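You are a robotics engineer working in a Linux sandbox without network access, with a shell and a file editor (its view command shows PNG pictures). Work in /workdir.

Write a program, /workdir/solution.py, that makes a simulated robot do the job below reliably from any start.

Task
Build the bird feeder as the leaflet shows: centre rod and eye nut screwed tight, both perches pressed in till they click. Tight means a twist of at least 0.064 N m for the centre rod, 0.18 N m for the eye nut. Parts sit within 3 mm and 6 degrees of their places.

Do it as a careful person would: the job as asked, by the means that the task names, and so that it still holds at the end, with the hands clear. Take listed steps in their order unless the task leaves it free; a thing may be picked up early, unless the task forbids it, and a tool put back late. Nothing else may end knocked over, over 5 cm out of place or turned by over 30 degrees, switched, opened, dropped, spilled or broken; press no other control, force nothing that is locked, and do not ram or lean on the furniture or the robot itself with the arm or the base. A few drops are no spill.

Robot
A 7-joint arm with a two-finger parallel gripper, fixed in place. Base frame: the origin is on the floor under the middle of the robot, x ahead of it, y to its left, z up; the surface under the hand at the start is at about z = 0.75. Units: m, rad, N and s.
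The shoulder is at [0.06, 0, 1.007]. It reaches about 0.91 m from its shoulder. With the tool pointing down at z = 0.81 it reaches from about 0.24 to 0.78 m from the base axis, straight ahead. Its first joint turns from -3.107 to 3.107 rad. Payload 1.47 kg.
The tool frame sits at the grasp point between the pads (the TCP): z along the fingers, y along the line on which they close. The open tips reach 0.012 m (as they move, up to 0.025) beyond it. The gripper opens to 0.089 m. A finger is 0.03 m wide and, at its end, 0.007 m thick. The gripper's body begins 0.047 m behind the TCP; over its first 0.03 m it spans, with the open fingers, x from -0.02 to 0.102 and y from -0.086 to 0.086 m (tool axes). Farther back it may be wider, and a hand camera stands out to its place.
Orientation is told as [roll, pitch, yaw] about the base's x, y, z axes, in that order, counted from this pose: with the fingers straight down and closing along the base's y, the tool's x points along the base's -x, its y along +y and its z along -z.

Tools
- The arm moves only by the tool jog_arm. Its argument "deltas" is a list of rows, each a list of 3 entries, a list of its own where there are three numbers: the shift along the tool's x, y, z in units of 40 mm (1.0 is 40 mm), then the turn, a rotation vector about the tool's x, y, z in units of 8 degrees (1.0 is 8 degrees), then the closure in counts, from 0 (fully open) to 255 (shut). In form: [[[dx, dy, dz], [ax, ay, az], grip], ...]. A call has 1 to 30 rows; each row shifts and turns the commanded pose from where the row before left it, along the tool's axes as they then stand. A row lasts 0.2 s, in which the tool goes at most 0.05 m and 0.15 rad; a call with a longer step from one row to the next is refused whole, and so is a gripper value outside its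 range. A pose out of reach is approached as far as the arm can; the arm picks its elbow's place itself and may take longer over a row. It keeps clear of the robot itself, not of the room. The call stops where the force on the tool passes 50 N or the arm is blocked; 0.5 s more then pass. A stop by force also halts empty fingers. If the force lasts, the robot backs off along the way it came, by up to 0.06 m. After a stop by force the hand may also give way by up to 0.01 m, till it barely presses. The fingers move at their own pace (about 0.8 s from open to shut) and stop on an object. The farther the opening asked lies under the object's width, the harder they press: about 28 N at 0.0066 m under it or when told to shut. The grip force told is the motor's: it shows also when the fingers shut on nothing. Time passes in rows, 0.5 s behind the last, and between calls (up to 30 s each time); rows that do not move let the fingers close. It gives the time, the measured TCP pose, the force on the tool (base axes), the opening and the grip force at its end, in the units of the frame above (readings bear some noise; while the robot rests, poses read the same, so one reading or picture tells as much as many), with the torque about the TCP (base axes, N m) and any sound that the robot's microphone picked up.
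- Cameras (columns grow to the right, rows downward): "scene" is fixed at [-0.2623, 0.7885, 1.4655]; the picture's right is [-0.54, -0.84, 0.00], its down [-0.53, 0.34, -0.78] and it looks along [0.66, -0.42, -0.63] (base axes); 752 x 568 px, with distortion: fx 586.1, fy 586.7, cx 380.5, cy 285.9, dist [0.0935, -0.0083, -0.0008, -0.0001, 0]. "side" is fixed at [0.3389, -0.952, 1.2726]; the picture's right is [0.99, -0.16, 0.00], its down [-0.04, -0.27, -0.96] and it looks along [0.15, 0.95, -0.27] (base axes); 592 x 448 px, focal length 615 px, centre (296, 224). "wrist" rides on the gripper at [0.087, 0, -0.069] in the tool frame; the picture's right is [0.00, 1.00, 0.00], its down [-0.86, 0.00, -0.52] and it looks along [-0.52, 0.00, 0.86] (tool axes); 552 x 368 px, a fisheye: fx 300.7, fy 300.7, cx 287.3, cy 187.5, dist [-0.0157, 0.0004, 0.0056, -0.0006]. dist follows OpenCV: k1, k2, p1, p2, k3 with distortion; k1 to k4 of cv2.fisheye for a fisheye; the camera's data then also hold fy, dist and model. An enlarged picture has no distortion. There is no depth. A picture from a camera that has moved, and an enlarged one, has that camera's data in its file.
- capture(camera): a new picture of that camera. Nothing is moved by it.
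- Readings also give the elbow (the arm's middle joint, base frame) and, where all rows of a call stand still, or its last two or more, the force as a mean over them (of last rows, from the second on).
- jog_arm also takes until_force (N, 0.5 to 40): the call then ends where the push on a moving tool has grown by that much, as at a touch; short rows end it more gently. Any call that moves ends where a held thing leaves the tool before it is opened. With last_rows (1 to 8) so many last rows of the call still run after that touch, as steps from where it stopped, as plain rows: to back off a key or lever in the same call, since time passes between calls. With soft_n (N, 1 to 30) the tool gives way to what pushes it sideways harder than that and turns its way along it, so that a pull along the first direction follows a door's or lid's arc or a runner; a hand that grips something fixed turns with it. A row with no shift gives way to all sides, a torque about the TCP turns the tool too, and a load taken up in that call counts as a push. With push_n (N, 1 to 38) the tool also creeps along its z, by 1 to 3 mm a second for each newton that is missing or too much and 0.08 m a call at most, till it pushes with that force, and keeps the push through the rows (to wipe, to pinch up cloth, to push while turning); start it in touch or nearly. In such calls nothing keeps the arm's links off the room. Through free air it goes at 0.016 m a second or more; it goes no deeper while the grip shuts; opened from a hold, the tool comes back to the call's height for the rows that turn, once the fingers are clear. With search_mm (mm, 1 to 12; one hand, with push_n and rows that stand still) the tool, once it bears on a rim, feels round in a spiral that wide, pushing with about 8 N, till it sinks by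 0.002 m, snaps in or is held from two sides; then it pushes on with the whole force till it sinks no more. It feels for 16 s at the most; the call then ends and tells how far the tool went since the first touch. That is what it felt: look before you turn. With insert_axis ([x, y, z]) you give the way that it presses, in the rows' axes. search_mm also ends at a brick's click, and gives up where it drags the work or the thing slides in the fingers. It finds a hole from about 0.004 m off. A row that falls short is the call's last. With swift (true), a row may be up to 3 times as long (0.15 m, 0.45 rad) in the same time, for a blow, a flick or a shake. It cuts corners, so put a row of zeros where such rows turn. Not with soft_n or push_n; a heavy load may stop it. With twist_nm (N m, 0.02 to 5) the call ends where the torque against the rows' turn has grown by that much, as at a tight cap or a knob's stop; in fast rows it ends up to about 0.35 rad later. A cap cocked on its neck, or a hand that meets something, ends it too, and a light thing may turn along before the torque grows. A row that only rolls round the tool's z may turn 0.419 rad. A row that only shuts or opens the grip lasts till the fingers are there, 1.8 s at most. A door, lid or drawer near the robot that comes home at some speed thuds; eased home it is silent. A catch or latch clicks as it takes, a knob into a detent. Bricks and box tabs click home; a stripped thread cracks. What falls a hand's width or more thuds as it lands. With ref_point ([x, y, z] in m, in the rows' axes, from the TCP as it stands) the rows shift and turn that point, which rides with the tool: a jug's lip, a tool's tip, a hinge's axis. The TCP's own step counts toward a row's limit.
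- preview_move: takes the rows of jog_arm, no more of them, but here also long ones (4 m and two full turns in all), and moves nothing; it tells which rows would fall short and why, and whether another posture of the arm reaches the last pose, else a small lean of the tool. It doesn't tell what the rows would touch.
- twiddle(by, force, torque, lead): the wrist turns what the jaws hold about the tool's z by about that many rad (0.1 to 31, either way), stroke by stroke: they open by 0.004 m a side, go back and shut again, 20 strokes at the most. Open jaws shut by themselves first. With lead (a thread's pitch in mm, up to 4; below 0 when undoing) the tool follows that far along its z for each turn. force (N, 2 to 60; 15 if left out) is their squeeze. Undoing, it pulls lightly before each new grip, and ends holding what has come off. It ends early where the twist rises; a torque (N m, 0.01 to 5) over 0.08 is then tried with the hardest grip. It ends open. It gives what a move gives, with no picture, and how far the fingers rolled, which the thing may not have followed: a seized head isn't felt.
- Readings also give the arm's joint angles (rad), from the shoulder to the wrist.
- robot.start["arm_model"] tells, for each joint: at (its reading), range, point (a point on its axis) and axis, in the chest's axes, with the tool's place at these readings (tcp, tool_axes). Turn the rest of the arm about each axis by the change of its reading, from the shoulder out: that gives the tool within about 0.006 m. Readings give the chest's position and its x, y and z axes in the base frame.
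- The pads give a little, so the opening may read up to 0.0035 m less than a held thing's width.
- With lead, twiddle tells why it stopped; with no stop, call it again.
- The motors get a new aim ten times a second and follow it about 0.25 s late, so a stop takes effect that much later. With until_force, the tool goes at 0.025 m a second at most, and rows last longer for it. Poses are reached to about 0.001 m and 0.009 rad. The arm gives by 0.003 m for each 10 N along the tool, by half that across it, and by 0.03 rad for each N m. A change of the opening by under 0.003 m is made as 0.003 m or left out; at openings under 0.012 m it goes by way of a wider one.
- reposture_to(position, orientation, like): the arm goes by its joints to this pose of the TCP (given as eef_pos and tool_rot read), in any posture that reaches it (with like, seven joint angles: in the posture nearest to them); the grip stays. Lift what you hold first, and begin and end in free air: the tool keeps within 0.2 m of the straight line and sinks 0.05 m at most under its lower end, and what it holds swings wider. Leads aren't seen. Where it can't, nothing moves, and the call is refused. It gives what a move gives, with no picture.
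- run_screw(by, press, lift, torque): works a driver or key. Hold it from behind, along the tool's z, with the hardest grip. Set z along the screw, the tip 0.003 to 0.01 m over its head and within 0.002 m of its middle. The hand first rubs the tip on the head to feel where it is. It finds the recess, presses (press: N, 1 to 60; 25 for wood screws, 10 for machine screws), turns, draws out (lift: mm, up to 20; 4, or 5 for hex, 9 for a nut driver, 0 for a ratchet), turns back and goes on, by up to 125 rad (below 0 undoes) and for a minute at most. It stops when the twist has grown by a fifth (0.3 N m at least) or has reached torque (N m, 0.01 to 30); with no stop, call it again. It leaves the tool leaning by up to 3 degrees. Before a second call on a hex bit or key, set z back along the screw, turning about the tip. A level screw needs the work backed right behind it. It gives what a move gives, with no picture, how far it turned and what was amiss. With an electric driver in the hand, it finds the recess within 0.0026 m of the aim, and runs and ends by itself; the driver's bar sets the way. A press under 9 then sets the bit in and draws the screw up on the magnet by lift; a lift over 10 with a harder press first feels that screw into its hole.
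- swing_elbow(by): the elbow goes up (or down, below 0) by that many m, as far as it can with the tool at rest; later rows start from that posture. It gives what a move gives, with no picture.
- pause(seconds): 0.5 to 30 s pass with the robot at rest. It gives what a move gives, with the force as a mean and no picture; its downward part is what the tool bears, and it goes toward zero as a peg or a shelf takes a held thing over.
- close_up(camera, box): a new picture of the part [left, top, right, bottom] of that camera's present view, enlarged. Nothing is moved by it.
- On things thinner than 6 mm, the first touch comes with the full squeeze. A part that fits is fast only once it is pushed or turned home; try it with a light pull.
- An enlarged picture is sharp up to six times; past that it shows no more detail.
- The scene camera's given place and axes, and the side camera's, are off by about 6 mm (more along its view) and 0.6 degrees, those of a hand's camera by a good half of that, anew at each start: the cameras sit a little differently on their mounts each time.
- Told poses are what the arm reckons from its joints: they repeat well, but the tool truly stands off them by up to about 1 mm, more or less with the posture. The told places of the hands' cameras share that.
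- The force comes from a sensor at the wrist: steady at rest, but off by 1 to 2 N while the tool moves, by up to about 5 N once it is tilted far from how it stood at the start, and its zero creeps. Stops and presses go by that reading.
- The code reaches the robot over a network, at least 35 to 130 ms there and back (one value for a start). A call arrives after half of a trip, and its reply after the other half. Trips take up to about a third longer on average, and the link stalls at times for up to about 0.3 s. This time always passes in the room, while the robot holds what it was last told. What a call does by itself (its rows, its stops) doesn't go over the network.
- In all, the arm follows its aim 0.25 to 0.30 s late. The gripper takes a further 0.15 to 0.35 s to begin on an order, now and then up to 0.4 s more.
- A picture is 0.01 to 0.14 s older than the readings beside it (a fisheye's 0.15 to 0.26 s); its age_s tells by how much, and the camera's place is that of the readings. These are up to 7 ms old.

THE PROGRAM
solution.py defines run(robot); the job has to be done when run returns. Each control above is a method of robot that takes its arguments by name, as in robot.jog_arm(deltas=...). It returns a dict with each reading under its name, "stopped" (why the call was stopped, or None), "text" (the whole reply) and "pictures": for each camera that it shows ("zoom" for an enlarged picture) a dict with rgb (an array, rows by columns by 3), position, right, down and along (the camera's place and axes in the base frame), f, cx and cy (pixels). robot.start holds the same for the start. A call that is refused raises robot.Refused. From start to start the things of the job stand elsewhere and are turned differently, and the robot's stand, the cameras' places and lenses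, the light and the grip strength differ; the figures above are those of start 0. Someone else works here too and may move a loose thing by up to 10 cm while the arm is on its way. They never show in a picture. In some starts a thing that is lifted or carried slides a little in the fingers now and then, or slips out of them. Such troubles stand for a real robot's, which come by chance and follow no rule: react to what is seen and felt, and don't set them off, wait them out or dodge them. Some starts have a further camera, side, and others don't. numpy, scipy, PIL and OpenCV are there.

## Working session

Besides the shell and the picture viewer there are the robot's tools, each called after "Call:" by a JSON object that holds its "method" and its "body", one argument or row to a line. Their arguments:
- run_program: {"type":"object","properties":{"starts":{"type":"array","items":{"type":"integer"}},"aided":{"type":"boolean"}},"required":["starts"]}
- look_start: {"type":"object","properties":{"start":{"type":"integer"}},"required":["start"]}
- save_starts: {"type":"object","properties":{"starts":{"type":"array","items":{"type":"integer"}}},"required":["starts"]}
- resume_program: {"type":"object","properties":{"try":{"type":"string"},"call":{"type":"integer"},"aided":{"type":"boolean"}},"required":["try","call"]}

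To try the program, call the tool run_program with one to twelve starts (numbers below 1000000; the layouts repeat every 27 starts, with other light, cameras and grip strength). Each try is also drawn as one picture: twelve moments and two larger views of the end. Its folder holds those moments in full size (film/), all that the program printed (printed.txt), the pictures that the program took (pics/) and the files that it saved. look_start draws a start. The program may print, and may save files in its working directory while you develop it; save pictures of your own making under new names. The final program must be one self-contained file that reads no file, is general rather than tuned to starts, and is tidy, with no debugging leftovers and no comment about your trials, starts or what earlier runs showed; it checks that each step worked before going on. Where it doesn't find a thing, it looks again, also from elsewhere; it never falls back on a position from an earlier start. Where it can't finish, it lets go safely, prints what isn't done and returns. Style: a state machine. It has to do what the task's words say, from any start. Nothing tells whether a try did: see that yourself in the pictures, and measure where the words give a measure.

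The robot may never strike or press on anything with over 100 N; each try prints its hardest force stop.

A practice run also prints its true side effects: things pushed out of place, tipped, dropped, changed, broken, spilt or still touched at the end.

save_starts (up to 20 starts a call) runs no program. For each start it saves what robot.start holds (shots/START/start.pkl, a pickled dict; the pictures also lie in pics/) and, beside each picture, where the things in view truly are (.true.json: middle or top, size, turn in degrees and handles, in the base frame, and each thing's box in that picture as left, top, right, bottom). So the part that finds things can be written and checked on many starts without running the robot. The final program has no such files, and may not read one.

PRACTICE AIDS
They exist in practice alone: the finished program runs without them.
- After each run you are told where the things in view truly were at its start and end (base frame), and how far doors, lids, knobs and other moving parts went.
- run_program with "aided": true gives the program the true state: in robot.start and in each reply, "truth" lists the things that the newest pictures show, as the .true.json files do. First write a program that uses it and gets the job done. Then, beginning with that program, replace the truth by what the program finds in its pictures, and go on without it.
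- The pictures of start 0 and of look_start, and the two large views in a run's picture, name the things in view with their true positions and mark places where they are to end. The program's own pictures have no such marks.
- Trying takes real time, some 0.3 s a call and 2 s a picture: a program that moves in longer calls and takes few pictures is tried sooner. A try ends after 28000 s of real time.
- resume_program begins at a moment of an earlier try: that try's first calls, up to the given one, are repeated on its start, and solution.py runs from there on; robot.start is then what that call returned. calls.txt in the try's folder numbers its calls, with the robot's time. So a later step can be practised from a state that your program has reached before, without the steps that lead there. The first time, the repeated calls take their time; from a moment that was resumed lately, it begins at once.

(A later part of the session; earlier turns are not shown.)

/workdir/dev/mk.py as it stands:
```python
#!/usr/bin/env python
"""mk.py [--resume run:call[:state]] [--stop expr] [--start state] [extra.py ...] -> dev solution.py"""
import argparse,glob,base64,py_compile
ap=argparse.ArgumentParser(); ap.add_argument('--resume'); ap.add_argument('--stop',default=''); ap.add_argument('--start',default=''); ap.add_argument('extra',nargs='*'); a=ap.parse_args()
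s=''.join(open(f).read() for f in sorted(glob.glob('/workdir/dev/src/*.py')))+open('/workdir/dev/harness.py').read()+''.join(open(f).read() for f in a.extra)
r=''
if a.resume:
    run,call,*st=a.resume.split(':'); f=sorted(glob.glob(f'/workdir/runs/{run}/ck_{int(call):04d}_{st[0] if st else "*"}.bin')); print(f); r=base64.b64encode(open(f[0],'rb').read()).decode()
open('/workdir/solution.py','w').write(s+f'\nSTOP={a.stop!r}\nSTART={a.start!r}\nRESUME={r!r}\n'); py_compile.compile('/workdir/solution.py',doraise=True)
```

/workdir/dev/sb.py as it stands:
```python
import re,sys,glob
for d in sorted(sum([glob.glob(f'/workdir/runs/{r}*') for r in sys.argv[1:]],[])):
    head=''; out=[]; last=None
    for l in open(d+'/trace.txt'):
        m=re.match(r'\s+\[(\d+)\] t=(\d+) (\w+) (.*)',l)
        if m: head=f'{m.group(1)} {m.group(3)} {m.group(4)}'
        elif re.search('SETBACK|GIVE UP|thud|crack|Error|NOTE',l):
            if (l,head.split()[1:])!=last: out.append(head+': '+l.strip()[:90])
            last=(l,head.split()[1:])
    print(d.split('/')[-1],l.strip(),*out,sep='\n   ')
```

```bash
cd /workdir/dev; cat >> t22.py <<'E'
import resource; print('rss',resource.getrusage(resource.RUSAGE_SELF).ru_maxrss/1024)
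E
python t22.py 026_start15 026_start2 026_start0 2>&1 | tail; cat src/g_eyes.py
```

```text
026_start15 roof 2.7 t5/5 f1.14 s0.86 7s | wedge 2.9 t14/15 f1.29 s0.77 6s | cup 3.3 t0/0 f1.51 s0.81 6s | cup 2.5 t0/0 f0.59 s0.78 8s | nut 3.0 t84/87 f0.84 s0.87 9s
026_start2 roof 2.1 t0/0 f1.21 s0.93 6s | wedge 2.3 t0/0 f1.33 s0.91 6s | cup 2.5 t90/90 f1.38 s0.83 6s | cup 1.2 t0/0 f0.62 s0.93 6s | nut 3.0 t90/90 f0.93 s0.82 6s
026_start0 roof 3.4 t0/0 f1.82 s0.95 7s | wedge 3.3 t0/0 f1.43 s0.76 7s | cup 3.7 t0/0 f1.35 s0.76 5s | cup 2.5 t0/0 f1.12 s0.73 6s | nut 1.5 t103/106 f0.66 s0.79 7s
rss 364.41796875
# ----------------------------------------------------------------------------------------------
# The cameras
# ----------------------------------------------------------------------------------------------
class Eyes:
    """Takes pictures with the hand camera, whose true place on its mount it works out, and with the fixed ones."""

    def __init__(self, robot, arm, bench, pilot):
        self.robot, self.arm, self.bench, self.pilot = robot, arm, bench, pilot
        self.lenses = robot.start["pictures"]
        self.mount = inverse(arm.pose) @ View(self.lenses["wrist"]).pose
        self.correction = np.eye(4)
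        self.fixed = {name: View(picture) for name, picture in self.lenses.items() if name != "wrist"}

    def hand_view(self, picture):
        fingers = Shape()
        fingers.solids = hand_shape(round(self.arm.gap)).solids[:12]
        picture = {**picture, "position": apply(self.arm.pose, self.mount[:3, 3]) / 1000}
        return View(picture, self.correction, [(fingers, self.arm.pose)])

    def wide(self):
        self.arm.calm()
        return self.hand_view(self.robot.capture(camera="wrist")["pictures"]["wrist"])

    def enlarged(self, camera, pixels, margin):
        """An enlarged picture of the part of a camera's view that holds these pixels."""
        size = np.array(self.lenses[camera]["rgb"].shape[1::-1])
        low, high = np.clip([pixels.min(0) - margin, pixels.max(0) + margin], 0, size)
        half = np.maximum((high - low) / 2, 46)
        middle = np.clip((low + high) / 2, half, size - half)
        box = np.concatenate([middle - half, middle + half]).round().astype(int).tolist()
        return self.robot.close_up(camera=camera, box=box)["pictures"]["zoom"]

    def close(self, points, margin=8):
        """An enlarged picture of these points from the hand camera."""
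        self.arm.calm()
        lens = self.lenses["wrist"]
        local = apply(inverse(self.arm.pose @ self.mount), points)
        sideways = np.linalg.norm(local[:, :2], axis=1, keepdims=True) + 1e-9
        pixels = local[:, :2] / sideways * np.arctan2(sideways, local[:, 2:]) * lens["f"] + (lens["cx"], lens["cy"])
        return self.hand_view(self.enlarged("wrist", pixels, margin))

    def from_the_room(self, points=None):
        """Pictures from the fixed cameras, whole or enlarged round the points."""
        self.arm.calm()
        views = []
        for camera, whole in self.fixed.items():
            if points is None:
                picture = self.robot.capture(camera=camera)["pictures"][camera]
            else:
                picture = self.enlarged(camera, whole.project(points), 12)
            views.append(View(picture, inverse(whole.told) @ whole.pose, self.arm.body()))
        return views

    def standpoint(self, target, distance, azimuth, slant):
        """The tool's pose with the camera looking at a target, towards an azimuth and so far off the vertical."""
        along = pointing(azimuth, slant)
        return frame(target - distance * along, pointing(azimuth, slant + np.pi / 2), along) @ inverse(self.mount)

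    def go_to_see(self, target, distance, azimuth, slant, most=180):
        """Brings the camera before a target, as near to the wanted direction as the arm can. Says whether it could."""
        veers = [veer for veer in (0, 15, -15, 30, -30, 50, -50, 75, -75, 110, -110, 180) if abs(veer) <= most]
        choices = itertools.product(veers, (0, -15, 15, 30), (0, 60))
        for veer, dip, back in sorted(choices, key=lambda c: abs(c[0]) + 1.5 * abs(c[1]) + 0.5 * c[2]):
            tool = self.standpoint(target, distance + back, azimuth + rad(veer), slant + rad(dip))
            if self.pilot.can_stand(tool, 25):
                self.pilot.travel(tool)
                return True
        return False

    def look_at(self, centre, shape, azimuth, slant, most=180):
        """A close picture, in a list, of a shape with its middle at this point; no picture if the arm can't."""
        if self.go_to_see(centre, 190 + 1.3 * shape.radius, azimuth, slant, most):
            return [self.close(ball(centre, shape.radius + 8), 4)]
        return []

    def look_round(self, centre, shape, count=2):
        """Close pictures of a shape from above and from one or two sides."""
        return joined(self.look_at(centre, shape, heading(centre) + rad(azimuth), rad(slant))
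                      for azimuth, slant in ((140, 10), (220, 38), (110, 40))[:count])

    def calibrate(self, views, height_known):
        """Fits the board's pose and the camera's place on its mount to pictures of the floor from all round.

        Returns by how much the pictures still disagree.
        """
        start = self.bench.board
        spread = np.array([30, 30, 0.1 if height_known else 30, 0.002, 0.002, 0.1, 4, 4, 8, 0.008, 0.008, 0.008])
        doubt = (5, 5, 5, 1, 1, 1.5) if height_known else (12, 12, 10, 1, 1, 1.5)
        sights = [(view, fit(FLOOR, start, [view], doubt)) for view in views]
        marks = FLOOR.corners[FLOOR.corners[:, 2] > 1]
        sights = [(view, apply(inverse(view.pose) @ seen.pose, marks)) for view, seen in sights if seen.share > 0.6]
        if len(sights) < 3:
            raise Setback("the floor is not seen well enough")

        def misses(guess):
            errors = []
            for view, found in sights:
                expected = apply(inverse(view.told @ motion(guess[6:])) @ start @ motion(guess[:6]), marks)
                errors.append((expected[:, :2] * found[:, 2:] / expected[:, 2:] - found[:, :2]).ravel() / 0.3)
            return np.concatenate([*errors, guess / spread])

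        best = least_squares(misses, np.zeros(12), x_scale=spread, loss="soft_l1").x
        best = least_squares(misses, best, x_scale=spread, loss="cauchy").x
        self.bench.board, self.correction = start @ motion(best[:6]), motion(best[6:])
        for view in views:
            view.pose = view.told @ self.correction
        return 0.3 * np.median(np.abs(misses(best)[:-12]))

    def calibrate_room(self):
        """Moves the fixed cameras so that they see the floor where it is, and does without those that don't."""
        board, fixed = self.bench.board, {}
        for (camera, whole), view in zip(self.fixed.items(), self.from_the_room(apply(board, FLOOR.corners))):
            seen = fit(FLOOR, board, [view], (14, 14, 10, 0.5, 0.5, 0.7), self.bench.things(FLOOR, BOARD))
            trace("room", camera, seen.share, seen.length, deg6(difference(board, seen.pose)))
            if seen.share > 0.55 and seen.length > 30:
                whole.pose = whole.told @ inverse(view.told) @ board @ inverse(seen.pose) @ view.pose
                fixed[camera] = whole
        self.fixed = fixed

    def show_to_room(self):
        """Holds what is in the fingers up, with its face to a fixed camera, if the arm can."""
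        for whole, place, veer, lean in itertools.product(
                self.fixed.values(), ((0, -60, 230), (0, -60, 280), (0, 0, 280)), rad([0, 25, -25]), rad([25, 10])):
            spot = apply(self.bench.board, place)
            azimuth = heading(whole.eye - spot) + veer
            face = pointing(azimuth, lean + np.pi / 2)
            tool = frame(spot, face * np.copysign(1, face @ self.arm.aim[:3, 1]), pointing(azimuth, lean))
            if whole.shows(whole.project(ball(spot, 90))).all() and self.pilot.can_stand(tool, 20):
                return self.pilot.travel(tool)
```

```bash
cd /workdir/dev; ./mk.py; cat > memlog.sh <<'E'
#!/bin/bash
while true; do echo "$(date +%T) $(free -m | awk '/Mem/{print $3,$7}') $(ps -eo rss,comm --sort=-rss | awk 'NR>1&&NR<5{printf "%d ",$1/1024}')" >> /tmp/mem.log; sleep 20; done
E
chmod +x memlog.sh; rm -f /tmp/mem.log; nohup setsid ./memlog.sh >/dev/null 2>&1 &
rm -rf /workdir/runs/026_start{22,9,21,1}
```

```text
(no output)
```

Call:
{"method": "run_program", "body": {
  "starts": [22,9,21,1,23,2,25,5],
  "aided": true
}}

```text
start 22: the program ran to its end; ended at 1559 s after 967 calls; force stops 0; side effects: none; picture: runs/027_start22/film.png
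truly, at the start (base frame, m): seed wedge middle [0.032, 0.452, 0.78], turned 132.0 degrees; gable wall middle [0.159, 0.548, 0.82], turned -45.0 degrees; clear pane middle [0.253, 0.585, 0.796], turned -45.0 degrees; trough board middle [0.52, 0.011, 0.78], turned -45.0 degrees; seed cup middle [0.576, 0.366, 0.778], turned -121.0 degrees; gable wall middle [0.216, 0.491, 0.82], turned 135.0 degrees; clear pane middle [0.281, 0.614, 0.796], turned -45.0 degrees; trough board middle [0.548, 0.039, 0.78], turned -45.0 degrees; seed cup middle [0.503, -0.07, 0.766], turned -44.0 degrees; feeder roof middle [0.721, 0.214, 0.79], turned 43.0 degrees; centre rod middle [0.205, 0.368, 0.835], turned -45.0 degrees; perch middle [0.59, 0.067, 0.775], turned -45.0 degrees; perch middle [0.616, 0.093, 0.775], turned -45.0 degrees; eye nut middle [0.126, 0.335, 0.761], turned -169.0 degrees; feeder floor middle [0.403, 0.318, 0.778], turned -45.0 degrees; feeder project board middle [0.4, 0.315, 0.764], turned -45.0 degrees
truly, at the end (base frame, m): seed wedge middle [0.402, 0.318, 0.786], turned 135.0 degrees; gable wall middle [0.362, 0.357, 0.822], turned -45.0 degrees; clear pane middle [0.427, 0.341, 0.824], turned 135.0 degrees; trough board middle [0.361, 0.276, 0.782], turned -45.0 degrees; seed cup middle [0.468, 0.251, 0.784], turned 32.0 degrees; gable wall middle [0.442, 0.278, 0.822], turned 135.0 degrees; clear pane middle [0.379, 0.293, 0.824], turned 135.0 degrees; trough board middle [0.444, 0.359, 0.782], turned -45.0 degrees; seed cup middle [0.336, 0.384, 0.784], turned 30.0 degrees; feeder roof middle [0.402, 0.318, 0.872], turned -45.0 degrees; centre rod middle [0.402, 0.318, 0.842], turned -62.0 degrees; perch middle [0.343, 0.258, 0.793], turned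 -45.0 degrees; perch middle [0.462, 0.377, 0.793], turned -45.0 degrees; eye nut middle [0.402, 0.318, 0.925], turned -95.0 degrees; feeder floor middle [0.402, 0.318, 0.778], turned -45.0 degrees; feeder project board middle [0.399, 0.315, 0.764], turned -45.0 degrees
The bird feeder is built.

start 9: the program ran to its end; ended at 1438 s after 846 calls; force stops 0; side effects: none; picture: runs/027_start9/film.png
truly, at the start (base frame, m): seed wedge middle [0.182, 0.395, 0.78], turned -60.0 degrees; gable wall middle [0.088, 0.689, 0.82], turned -45.0 degrees; clear pane middle [0.182, 0.727, 0.796], turned -45.0 degrees; trough board middle [0.449, 0.152, 0.78], turned -45.0 degrees; seed cup middle [0.221, 0.283, 0.766], turned -40.0 degrees; gable wall middle [0.145, 0.633, 0.82], turned 135.0 degrees; clear pane middle [0.211, 0.755, 0.796], turned -45.0 degrees; trough board middle [0.477, 0.18, 0.78], turned -45.0 degrees; seed cup middle [0.513, 0.403, 0.778], turned 56.0 degrees; feeder roof middle [0.672, 0.344, 0.784], turned -55.0 degrees; centre rod middle [0.134, 0.509, 0.835], turned -45.0 degrees; perch middle [0.52, 0.209, 0.775], turned -45.0 degrees; perch middle [0.545, 0.234, 0.775], turned -45.0 degrees; eye nut middle [0.081, 0.503, 0.769], turned -62.0 degrees; feeder floor middle [0.332, 0.46, 0.778], turned -45.0 degrees; feeder project board middle [0.329, 0.456, 0.764], turned -45.0 degrees
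truly, at the end (base frame, m): seed wedge middle [0.332, 0.459, 0.786], turned -45.0 degrees; gable wall middle [0.292, 0.499, 0.822], turned -45.0 degrees; clear pane middle [0.356, 0.482, 0.824], turned -45.0 degrees; trough board middle [0.29, 0.417, 0.782], turned -45.0 degrees; seed cup middle [0.265, 0.526, 0.784], turned -16.0 degrees; gable wall middle [0.371, 0.419, 0.822], turned 135.0 degrees; clear pane middle [0.308, 0.434, 0.824], turned -45.0 degrees; trough board middle [0.373, 0.501, 0.782], turned 135.0 degrees; seed cup middle [0.398, 0.393, 0.784], turned 90.0 degrees; feeder roof middle [0.331, 0.46, 0.872], turned -45.0 degrees; centre rod middle [0.332, 0.459, 0.842], turned -45.0 degrees; perch middle [0.272, 0.4, 0.793], turned -45.0 degrees; perch middle [0.391, 0.518, 0.793], turned -45.0 degrees; eye nut middle [0.332, 0.459, 0.925], turned -100.0 degrees; feeder floor middle [0.332, 0.459, 0.778], turned -45.0 degrees; feeder project board middle [0.329, 0.456, 0.764], turned -45.0 degrees
The bird feeder is built.

start 21: the program ran to its end; ended at 2923 s after 1478 calls; force stops 0; side effects: none; picture: runs/027_start21/film.png
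truly, at the start (base frame, m): seed wedge middle [0.067, 0.483, 0.78], turned 76.0 degrees; gable wall middle [0.159, 0.548, 0.82], turned -45.0 degrees; clear pane middle [0.253, 0.585, 0.796], turned -45.0 degrees; trough board middle [0.52, 0.011, 0.78], turned -45.0 degrees; seed cup middle [0.62, 0.22, 0.778], turned 138.0 degrees; gable wall middle [0.216, 0.491, 0.82], turned 135.0 degrees; clear pane middle [0.281, 0.614, 0.796], turned -45.0 degrees; trough board middle [0.548, 0.039, 0.78], turned -45.0 degrees; seed cup middle [0.353, 0.185, 0.778], turned -136.0 degrees; feeder roof middle [0.735, 0.131, 0.79], turned 123.0 degrees; centre rod middle [0.205, 0.368, 0.835], turned -45.0 degrees; perch middle [0.59, 0.067, 0.775], turned -45.0 degrees; perch middle [0.616, 0.093, 0.775], turned -45.0 degrees; eye nut middle [0.194, 0.663, 0.769], turned 106.0 degrees; feeder floor middle [0.403, 0.318, 0.778], turned -45.0 degrees; feeder project board middle [0.4, 0.315, 0.764], turned -45.0 degrees
truly, at the end (base frame, m): seed wedge middle [0.402, 0.318, 0.786], turned -45.0 degrees; gable wall middle [0.363, 0.358, 0.822], turned -45.0 degrees; clear pane middle [0.426, 0.343, 0.824], turned -45.0 degrees; trough board middle [0.52, 0.011, 0.78], turned -45.0 degrees; seed cup middle [0.62, 0.22, 0.778], turned 138.0 degrees; gable wall middle [0.442, 0.279, 0.822], turned 134.0 degrees; clear pane middle [0.281, 0.614, 0.796], turned -45.0 degrees; trough board middle [0.548, 0.039, 0.78], turned -45.0 degrees; seed cup middle [0.353, 0.185, 0.778], turned -136.0 degrees; feeder roof middle [0.735, 0.131, 0.79], turned 123.0 degrees; centre rod middle [0.402, 0.318, 0.842], turned -45.0 degrees; perch middle [0.59, 0.067, 0.775], turned -45.0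 degrees; perch middle [0.616, 0.093, 0.775], turned -45.0 degrees; eye nut middle [0.194, 0.663, 0.769], turned 106.0 degrees; feeder leaflet middle [0.597, 0.598, 0.883], turned -44.0 degrees; feeder floor middle [0.402, 0.318, 0.778], turned -45.0 degrees
Stopped at the first pane: it is not where it was.
Not done: first pane, second pane, first trough board, second trough board, first seed cup, second seed cup, first perch, second perch, roof, eye nut.

start 1: the program ran to its end; ended at 1504 s after 932 calls; force stops 0; side effects: none; picture: runs/027_start1/film.png
truly, at the start (base frame, m): seed wedge middle [0.374, 0.527, 0.78], turned -133.0 degrees; gable wall middle [0.159, 0.548, 0.82], turned -45.0 degrees; clear pane middle [0.253, 0.585, 0.796], turned -45.0 degrees; trough board middle [0.52, 0.011, 0.78], turned -45.0 degrees; seed cup middle [0.299, 0.228, 0.778], turned -150.0 degrees; gable wall middle [0.216, 0.491, 0.82], turned 135.0 degrees; clear pane middle [0.281, 0.614, 0.796], turned -45.0 degrees; trough board middle [0.548, 0.039, 0.78], turned -45.0 degrees; seed cup middle [0.631, 0.374, 0.767], turned -45.0 degrees; feeder roof middle [0.655, 0.189, 0.79], turned -45.0 degrees; centre rod middle [0.205, 0.368, 0.835], turned -45.0 degrees; perch middle [0.59, 0.067, 0.775], turned -45.0 degrees; perch middle [0.616, 0.093, 0.775], turned -45.0 degrees; eye nut middle [0.351, 0.186, 0.771], turned 160.0 degrees
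truly, at the end (base frame, m): seed wedge middle [0.402, 0.319, 0.786], turned 135.0 degrees; gable wall middle [0.363, 0.359, 0.822], turned -45.0 degrees; clear pane middle [0.427, 0.343, 0.824], turned -45.0 degrees; trough board middle [0.36, 0.277, 0.782], turned -45.0 degrees; seed cup middle [0.336, 0.386, 0.784], turned -55.0 degrees; gable wall middle [0.442, 0.279, 0.822], turned 135.0 degrees; clear pane middle [0.378, 0.296, 0.824], turned -45.0 degrees; trough board middle [0.445, 0.36, 0.782], turned -45.0 degrees; seed cup middle [0.469, 0.253, 0.784], turned 4.0 degrees; feeder roof middle [0.403, 0.318, 0.872], turned -45.0 degrees; centre rod middle [0.403, 0.319, 0.842], turned -46.0 degrees; perch middle [0.343, 0.26, 0.793], turned -45.0 degrees; perch middle [0.462, 0.378, 0.793], turned -45.0 degrees; eye nut middle [0.402, 0.319, 0.925], turned -119.0 degrees; feeder floor middle [0.403, 0.319, 0.778], turned -45.0 degrees; feeder project board middle [0.399, 0.315, 0.764], turned -45.0 degrees
The bird feeder is built.

start 23: the program ran to its end; ended at 1379 s after 859 calls; force stops 0; side effects: none; picture: runs/027_start23/film.png
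truly, at the start (base frame, m): seed wedge middle [0.221, 0.303, 0.78], turned -59.0 degrees; gable wall middle [0.124, 0.583, 0.82], turned -45.0 degrees; clear pane middle [0.218, 0.621, 0.796], turned -45.0 degrees; trough board middle [0.484, 0.046, 0.78], turned -45.0 degrees; seed cup middle [0.267, 0.192, 0.771], turned 69.0 degrees; gable wall middle [0.18, 0.527, 0.82], turned 135.0 degrees; clear pane middle [0.246, 0.649, 0.796], turned -45.0 degrees; trough board middle [0.513, 0.074, 0.78], turned -45.0 degrees; seed cup middle [0.578, -0.005, 0.778], turned -95.0 degrees; feeder roof middle [0.668, 0.213, 0.79], turned 36.0 degrees; centre rod middle [0.17, 0.403, 0.835], turned -45.0 degrees; perch middle [0.555, 0.103, 0.775], turned -45.0 degrees; perch middle [0.581, 0.128, 0.775], turned -45.0 degrees; eye nut middle [0.431, 0.482, 0.769], turned 150.0 degrees; feeder floor middle [0.368, 0.354, 0.778], turned -45.0 degrees; feeder project board middle [0.364, 0.35, 0.764], turned -45.0 degrees
truly, at the end (base frame, m): seed wedge middle [0.367, 0.352, 0.786], turned 135.0 degrees; gable wall middle [0.328, 0.392, 0.822], turned -45.0 degrees; clear pane middle [0.391, 0.376, 0.824], turned -45.0 degrees; trough board middle [0.325, 0.311, 0.782], turned -45.0 degrees; seed cup middle [0.433, 0.286, 0.784], turned 20.0 degrees; gable wall middle [0.407, 0.313, 0.822], turned 135.0 degrees; clear pane middle [0.343, 0.328, 0.824], turned -45.0 degrees; trough board middle [0.409, 0.394, 0.782], turned -45.0 degrees; seed cup middle [0.301, 0.418, 0.784], turned 90.0 degrees; feeder roof middle [0.367, 0.353, 0.872], turned 135.0 degrees; centre rod middle [0.367, 0.352, 0.842], turned -45.0 degrees; perch middle [0.308, 0.293, 0.793], turned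 -45.0 degrees; perch middle [0.427, 0.412, 0.793], turned -45.0 degrees; eye nut middle [0.367, 0.352, 0.925], turned 60.0 degrees; feeder floor middle [0.367, 0.352, 0.778], turned -45.0 degrees; feeder project board middle [0.364, 0.35, 0.764], turned -45.0 degrees
The bird feeder is built.

start 2: the program ran to its end; ended at 1431 s after 874 calls; force stops 0; side effects: none; picture: runs/027_start2/film.png
truly, at the start (base frame, m): seed wedge middle [0.057, 0.665, 0.78], turned -140.0 degrees; gable wall middle [0.088, 0.619, 0.82], turned -45.0 degrees; clear pane middle [0.182, 0.656, 0.796], turned -45.0 degrees; trough board middle [0.449, 0.081, 0.78], turned -45.0 degrees; seed cup middle [0.322, 0.195, 0.778], turned -165.0 degrees; gable wall middle [0.145, 0.562, 0.82], turned 135.0 degrees; clear pane middle [0.211, 0.684, 0.796], turned -45.0 degrees; trough board middle [0.477, 0.11, 0.78], turned -45.0 degrees; seed cup middle [0.502, 0.506, 0.766], turned 139.0 degrees; feeder roof middle [0.649, 0.266, 0.79], turned 51.0 degrees; centre rod middle [0.134, 0.438, 0.835], turned -45.0 degrees; perch middle [0.52, 0.138, 0.775], turned -45.0 degrees; perch middle [0.545, 0.163, 0.775], turned -45.0 degrees; eye nut middle [0.525, 0.441, 0.758], turned 55.0 degrees; feeder floor middle [0.332, 0.389, 0.778], turned -45.0 degrees; feeder project board middle [0.329, 0.385, 0.764], turned -45.0 degrees
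truly, at the end (base frame, m): seed wedge middle [0.332, 0.388, 0.786], turned 135.0 degrees; gable wall middle [0.293, 0.429, 0.822], turned -45.0 degrees; clear pane middle [0.357, 0.412, 0.824], turned -45.0 degrees; trough board middle [0.29, 0.347, 0.782], turned 135.0 degrees; seed cup middle [0.266, 0.455, 0.784], turned 64.0 degrees; gable wall middle [0.372, 0.349, 0.822], turned 135.0 degrees; clear pane middle [0.308, 0.365, 0.824], turned -45.0 degrees; trough board middle [0.374, 0.43, 0.782], turned 135.0 degrees; seed cup middle [0.398, 0.322, 0.784], turned -151.0 degrees; feeder roof middle [0.332, 0.389, 0.872], turned -45.0 degrees; centre rod middle [0.332, 0.388, 0.842], turned -52.0 degrees; perch middle [0.272, 0.329, 0.793], turned -45.0 degrees; perch middle [0.392, 0.448, 0.793], turned -45.0 degrees; eye nut middle [0.332, 0.388, 0.925], turned 71.0 degrees; feeder floor middle [0.332, 0.388, 0.778], turned -45.0 degrees; feeder project board middle [0.329, 0.385, 0.764], turned -45.0 degrees
The bird feeder is built.

start 25: the program ran to its end; ended at 1515 s after 968 calls; force stops 0; side effects: none; picture: runs/027_start25/film.png
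truly, at the start (base frame, m): seed wedge middle [0.03, 0.536, 0.78], turned 159.0 degrees; gable wall middle [0.159, 0.619, 0.82], turned -45.0 degrees; clear pane middle [0.253, 0.656, 0.796], turned -45.0 degrees; trough board middle [0.52, 0.081, 0.78], turned -45.0 degrees; seed cup middle [0.416, 0.171, 0.778], turned 13.0 degrees; gable wall middle [0.216, 0.562, 0.82], turned 135.0 degrees; clear pane middle [0.281, 0.684, 0.796], turned -45.0 degrees; trough board middle [0.548, 0.11, 0.78], turned -45.0 degrees; seed cup middle [0.589, 0.428, 0.778], turned 48.0 degrees; feeder roof middle [0.64, 0.296, 0.79], turned -30.0 degrees; centre rod middle [0.205, 0.438, 0.835], turned -45.0 degrees; perch middle [0.59, 0.138, 0.775], turned -45.0 degrees; perch middle [0.616, 0.163, 0.775], turned -45.0 degrees; eye nut middle [0.061, 0.608, 0.769], turned -116.0 degrees; feeder floor middle [0.403, 0.389, 0.778], turned -45.0 degrees; feeder project board middle [0.4, 0.385, 0.764], turned -45.0 degrees
truly, at the end (base frame, m): seed wedge middle [0.402, 0.39, 0.786], turned 135.0 degrees; gable wall middle [0.363, 0.43, 0.822], turned -45.0 degrees; clear pane middle [0.427, 0.413, 0.824], turned -45.0 degrees; trough board middle [0.36, 0.348, 0.782], turned -45.0 degrees; seed cup middle [0.337, 0.456, 0.784], turned -101.0 degrees; gable wall middle [0.442, 0.35, 0.822], turned 135.0 degrees; clear pane middle [0.378, 0.366, 0.824], turned 134.0 degrees; trough board middle [0.444, 0.431, 0.782], turned -45.0 degrees; seed cup middle [0.468, 0.323, 0.784], turned 101.0 degrees; feeder roof middle [0.402, 0.39, 0.872], turned -45.0 degrees; centre rod middle [0.402, 0.39, 0.842], turned -47.0 degrees; perch middle [0.343, 0.33, 0.793], turned -45.0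 degrees; perch middle [0.462, 0.449, 0.793], turned -45.0 degrees; eye nut middle [0.402, 0.39, 0.925], turned -4.0 degrees; feeder floor middle [0.402, 0.39, 0.778], turned -45.0 degrees; feeder project board middle [0.399, 0.385, 0.764], turned -45.0 degrees
The bird feeder is built.

start 5: the program ran to its end; ended at 1352 s after 859 calls; force stops 0; side effects: none; picture: runs/027_start5/film.png
truly, at the start (base frame, m): seed wedge middle [0.018, 0.652, 0.78], turned 169.0 degrees; gable wall middle [0.088, 0.619, 0.82], turned -45.0 degrees; clear pane middle [0.182, 0.656, 0.796], turned -45.0 degrees; trough board middle [0.449, 0.081, 0.78], turned -45.0 degrees; seed cup middle [0.292, 0.245, 0.778], turned 28.0 degrees; gable wall middle [0.145, 0.562, 0.82], turned 135.0 degrees; clear pane middle [0.211, 0.684, 0.796], turned -45.0 degrees; trough board middle [0.477, 0.11, 0.78], turned -45.0 degrees; seed cup middle [0.359, 0.166, 0.778], turned 118.0 degrees; feeder roof middle [0.64, 0.223, 0.79], turned -131.0 degrees; centre rod middle [0.134, 0.438, 0.835], turned -45.0 degrees; perch middle [0.52, 0.138, 0.775], turned -45.0 degrees; perch middle [0.545, 0.163, 0.775], turned -45.0 degrees; eye nut middle [0.162, 0.467, 0.769], turned 176.0 degrees
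truly, at the end (base frame, m): seed wedge middle [0.332, 0.388, 0.786], turned -45.0 degrees; gable wall middle [0.292, 0.428, 0.822], turned -45.0 degrees; clear pane middle [0.355, 0.413, 0.824], turned -45.0 degrees; trough board middle [0.29, 0.347, 0.782], turned 135.0 degrees; seed cup middle [0.398, 0.321, 0.784], turned -38.0 degrees; gable wall middle [0.371, 0.348, 0.822], turned 135.0 degrees; clear pane middle [0.308, 0.364, 0.824], turned -45.0 degrees; trough board middle [0.373, 0.43, 0.782], turned 135.0 degrees; seed cup middle [0.265, 0.456, 0.784], turned 82.0 degrees; feeder roof middle [0.332, 0.388, 0.872], turned -45.0 degrees; centre rod middle [0.332, 0.388, 0.842], turned -61.0 degrees; perch middle [0.272, 0.329, 0.793], turned 135.0 degrees; perch middle [0.391, 0.448, 0.793], turned 135.0 degrees; eye nut middle [0.332, 0.388, 0.925], turned 73.0 degrees; feeder floor middle [0.332, 0.388, 0.778], turned -45.0 degrees; feeder project board middle [0.329, 0.385, 0.764], turned -45.0 degrees
The bird feeder is built.
```

```bash
cd /workdir/dev; sort -k2 -n /tmp/mem.log | tail -2; python sb.py 027 | cut -c1-150 | awk '{c[$0]++} 1' | head -120
```

```text
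027_start1
   end 1503.60
027_start2
   end 1430.90
027_start21
   end 2922.80
   280 carry first pane: heard: thud
   280 carry first pane: SETBACK it slipped out of the fingers
   342 locate first pane: SETBACK it is not where it was
   468 search first pane: SETBACK it is not to be seen
   677 locate first pane: SETBACK it is not where it was
   764 locate first pane: SETBACK it has moved
   776 locate first pane: SETBACK it is not where it was
   964 locate first pane: SETBACK it has moved
   988 locate first pane: SETBACK it is not where it was
   1017 locate first pane: SETBACK it has moved
   1089 locate first pane: SETBACK it is not where it was
   1476 give_up first pane: GIVE UP
027_start22
   end 1558.80
   54 take centre rod: SETBACK the fingers met something
   799 set_down eye nut: SETBACK the arm does not reach its aim
   805 locate eye nut: SETBACK it has moved
027_start23
   end 1378.50
   316 measure second pane: NOTE mended True [  0.34 -34.12  31.92]
   396 lift second trough board: NOTE put back
027_start25
   end 1514.80
   0 calibrate : SETBACK the floor is not seen well enough
   174 take seed wedge: SETBACK it has moved
   180 locate seed wedge: SETBACK it has moved
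   349 measure first pane: NOTE mended True [ 0.09 34.33 31.77]
027_start5
   end 1351.90
027_start9
   end 1438.30
   625 take roof: SETBACK it has moved
   631 locate roof: SETBACK it has moved
   646 shove roof: NOTE shove [-24.17 -87.73   0.08] [ 0.3   0.17 -0.94] [341.76 258.82  48.32]sort: cannot read: /tmp/mem.log: No such file or directory
```

```bash
cd /workdir/dev; awk '/\[26[0-9]\]/{p=1} p' /workdir/runs/027_start21/trace.txt | head -120 | cut -c1-220
```

```text
    [263] t=470 choose second gable wall
    [263] t=470 locate first pane
    seen at 0.80 0.81 [-1.68  0.91 -4.87  1.86  2.15 -0.41]
    moved [ 0.11 -0.23  0.21  0.01  0.   -0.01] TRUE [-1.5  0.2 -1.2] tilt 0/0
    [270] t=482 take first pane
    plan 0.70 True False 3 [28  0 40] [ 0.  0. -1.] 0.00 [ 0. -0.  1.] [ 0. -0.  1.]
    hover 0.90 [-0.12  0.49 -0.06 -0.08  0.12 -0.02]
    gap 2.70 [0.5  0.33 0.27] [ 0.08 -0.09  0.32  0.23 -0.19 -0.13] None
    [275] t=489 lift first pane
    in hand 0.83 0.84 209.76 [-0.   -0.   -0.35] [ 0.13  0.    1.   -0.   -0.09 -0.  ] TRUE [-0.3 -0.3 -2.6] tilt 0/0
    [280] t=492 carry first pane
    heard: thud
    SETBACK it slipped out of the fingers
    [282] t=498 recover first pane
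    [284] t=501 search first pane
    find first pane [296.58 207.42 804.88] 128.02 0.28 0.58
    close [(56, 0.16, 0.3), (51, 0.16, 0.26), (43, 0.19, 0.19)]
    find first pane [272.67 188.1  776.47] 125.23 0.24 0.65
    close [(68, 0.16, 0.36), (62, 0.14, 0.36), (61, 0.14, 0.35)]
    find first pane [426.8  342.35 824.45] 107.61 0.10 0.89
    close [(85, 0.07, 0.98), (67, 0.09, 0.64), (64, 0.07, 0.76)]
    find first pane [304.14 203.52 810.25] 87.52 0.19 0.57
    find first pane [588.44 408.3  756.45] 86.23 0.16 0.44
    find first pane [588.47 407.74 752.37] 66.58 0.13 0.38
    find first pane [254.83 585.74 797.87] 0.00 0.00 0.00
    find first pane [254.83 585.74 764.39] 0.00 0.00 0.00
    find first pane [272.45 187.32 752.43] -3.60 -0.02 0.24
    find first pane [295.05 208.87 764.43] -155.78 -0.31 0.58
    find first pane [426.43 342.04 782.36] -159.64 -0.19 0.63
    find first pane [303.09 201.3  764.55] -172.94 -0.34 0.58
    find first pane [620.12 413.31 788.77] 288.55 0.42 0.85
    [342] t=602 locate first pane
    close [(82, 0.18, 0.57), (72, 0.15, 0.6), (52, 0.16, 0.41)]
    SETBACK it is not where it was
    [353] t=626 recover first pane
    [355] t=632 search first pane
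    find first pane [681.43 315.41 752.47] 95.80 0.21 0.35
    close [(50, 0.13, 0.31), (43, 0.11, 0.33), (34, 0.1, 0.27)]
    find first pane [680.87 315.86 754.33] 87.50 0.21 0.35
    find first pane [684.93 311.33 751.36] 86.73 0.18 0.40
    find first pane [688.97 307.93 752.49] 67.01 0.15 0.34
    find first pane [688.82 307.96 754.23] 57.88 0.14 0.34
    find first pane [685.38 311.53 752.46] 57.81 0.13 0.34
    find first pane [671.91 324.65 753.02] 56.33 0.14 0.33
    find first pane [671.79 324.89 752.46] 39.11 0.09 0.33
    find first pane [426.96 342.5  824.99] 0.00 0.00 0.00
    close [(81, 0.08, 0.88), (76, 0.07, 0.89), (70, 0.1, 0.61)]
    find first pane [254.83 585.74 797.87] 0.00 0.00 0.00
    close [(0, 0.17, 0.0), (0, 0.16, 0.0), (0, 0.14, 0.0)]
    find first pane [426.96 342.5  782.39] -0.00 -0.14 0.00
    find first pane [254.83 585.74 764.39] 0.00 0.00 0.00
    find first pane [523.51 544.03 799.3 ] 0.00 0.69 0.00
    close [(91, 0.3, 0.77), (89, 0.27, 0.82), (57, 0.28, 0.51)]
    [427] t=780 locate first pane
    close [(101, 0.16, 0.52), (66, 0.21, 0.77), (63, 0.19, 0.81)]
    SETBACK it is not where it was
    [436] t=801 recover first pane
    [438] t=807 search first pane
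    find first pane [577.54 419.2  750.68] 102.24 0.18 0.49
    close [(121, 0.39, 0.78), (98, 0.2, 0.6), (97, 0.13, 0.61)]
    [457] t=847 locate first pane
    close [(80, 0.14, 0.48), (64, 0.1, 0.54), (55, 0.12, 0.37)]
    SETBACK it is not where it was
    [466] t=866 recover first pane
    [468] t=873 search first pane
    find first pane [647.72 348.89 752.53] 104.45 0.23 0.38
    close [(48, 0.1, 0.4), (47, 0.1, 0.37), (29, 0.07, 0.34)]
    find first pane [660.63 335.57 750.72] 89.24 0.22 0.34
    find first pane [694.33 301.34 750.75] 76.26 0.17 0.38
    close [(27, 0.08, 0.29), (22, 0.07, 0.27), (21, 0.07, 0.27)]
    find first pane [647.7  348.95 752.34] 74.83 0.17 0.32
    find first pane [653.69 342.78 751.51] 73.84 0.17 0.37
    find first pane [654.06 342.56 752.34] 73.67 0.18 0.31
    find first pane [694.18 301.73 752.33] 70.74 0.17 0.31
    find first pane [661.18 335.37 752.33] 68.90 0.18 0.30
    find first pane [426.8  342.35 825.25] 16.61 0.01 0.98
    close [(91, 0.08, 0.97), (63, 0.08, 0.63), (52, 0.08, 0.51)]
    find first pane [254.83 585.74 797.87] 0.00 0.00 0.00
    find first pane [254.83 585.74 764.39] 0.00 0.00 0.00
    find first pane [425.2  342.12 782.26] -210.37 -0.20 0.81
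    find first pane [424.35 347.82 835.93] 236.60 0.32 0.92
    close [(63, 0.1, 0.52), (63, 0.09, 0.58), (54, 0.09, 0.52)]
    find first pane [434.79 334.79 853.17] 190.99 0.28 0.86
    find first pane [267.08 188.45 779.92] 115.95 0.22 0.67
    close [(176, 0.15, 0.96), (84, 0.16, 0.43), (82, 0.16, 0.43)]
    find first pane [269.4  186.17 780.01] 109.59 0.22 0.63
    find first pane [270.49 186.72 752.37] -0.39 -0.00 0.30
    close [(133, 0.13, 0.89), (38, 0.13, 0.25), (36, 0.16, 0.19)]
    find first pane [269.08 187.57 752.38] -0.87 -0.00 0.29
    find first pane [423.83 348.01 782.39] -33.05 -0.24 0.15
    find first pane [433.99 334.27 782.37] -55.25 -0.23 0.28
    find first pane [451.71 733.6  766.18] 80.79 0.11 0.89
    close [(19, 0.03, 0.48), (17, 0.03, 0.5), (14, 0.03, 0.35)]
    find first pane [415.95 699.52 794.36] 63.34 0.12 0.66
    close [(37, 0.05, 0.55), (25, 0.04, 0.47), (22, 0.04, 0.48)]
    find first pane [411.3  709.76 818.77] 60.99 0.11 0.66
    close [(49, 0.09, 0.63), (48, 0.09, 0.62), (48, 0.09, 0.62)]
    find first pane [384.42 676.1  828.73] 38.44 0.10 0.50
    find first pane [452.52 733.1  752.41] 8.34 0.02 0.55
    find first pane [411.25 709.74 752.4 ] -9.64 -0.04 0.29
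    find first pane [416.08 699.92 752.41] -10.03 -0.04 0.26
    find first pane [384.21 676.05 752.39] -18.42 -0.06 0.35
    SETBACK it is not to be seen
    [595] t=1148 recover first pane
    [598] t=1155 search first pane
    find first pane [679.3  316.21 746.25] 92.26 0.19 0.41
    close [(119, 0.18, 0.54), (70, 0.15, 0.4), (50, 0.14, 0.3)]
    find first pane [651.68 344.99 752.28] 66.13 0.17 0.29
    close [(136, 0.18, 0.64), (116, 0.22, 0.66), (42, 0.1, 0.35)]
    find first pane [669.05 327.38 752.19] 65.17 0.17 0.30
    find first pane [658.74 337.26 747.16] 62.41 0.15 0.34
    find first pane [669.25 326.88 748.29] 58.82 0.15 0.32
    find first pane [651.19 345.08 749.21] 55.90 0.15 0.30
    find first pane [659.67 336.88 752.24] 40.83 0.11 0.29
    find first pane [679.52 316.86 752.21] 40.26 0.11 0.28
    find first pane [426.39 341.94 824.19] 4.21 0.00 0.99
    close [(86, 0.1, 0.72), (75, 0.07, 0.87), (67, 0.09, 0.63)]
    find first pane [254.83 585.74 797.87] 0.00 0.00 0.00
    find first pane [254.83 585.74 764.39] 0.00 0.00 0.00
    find first pane [424.99 343.51 782.36] -169.81 -0.19 0.68
```

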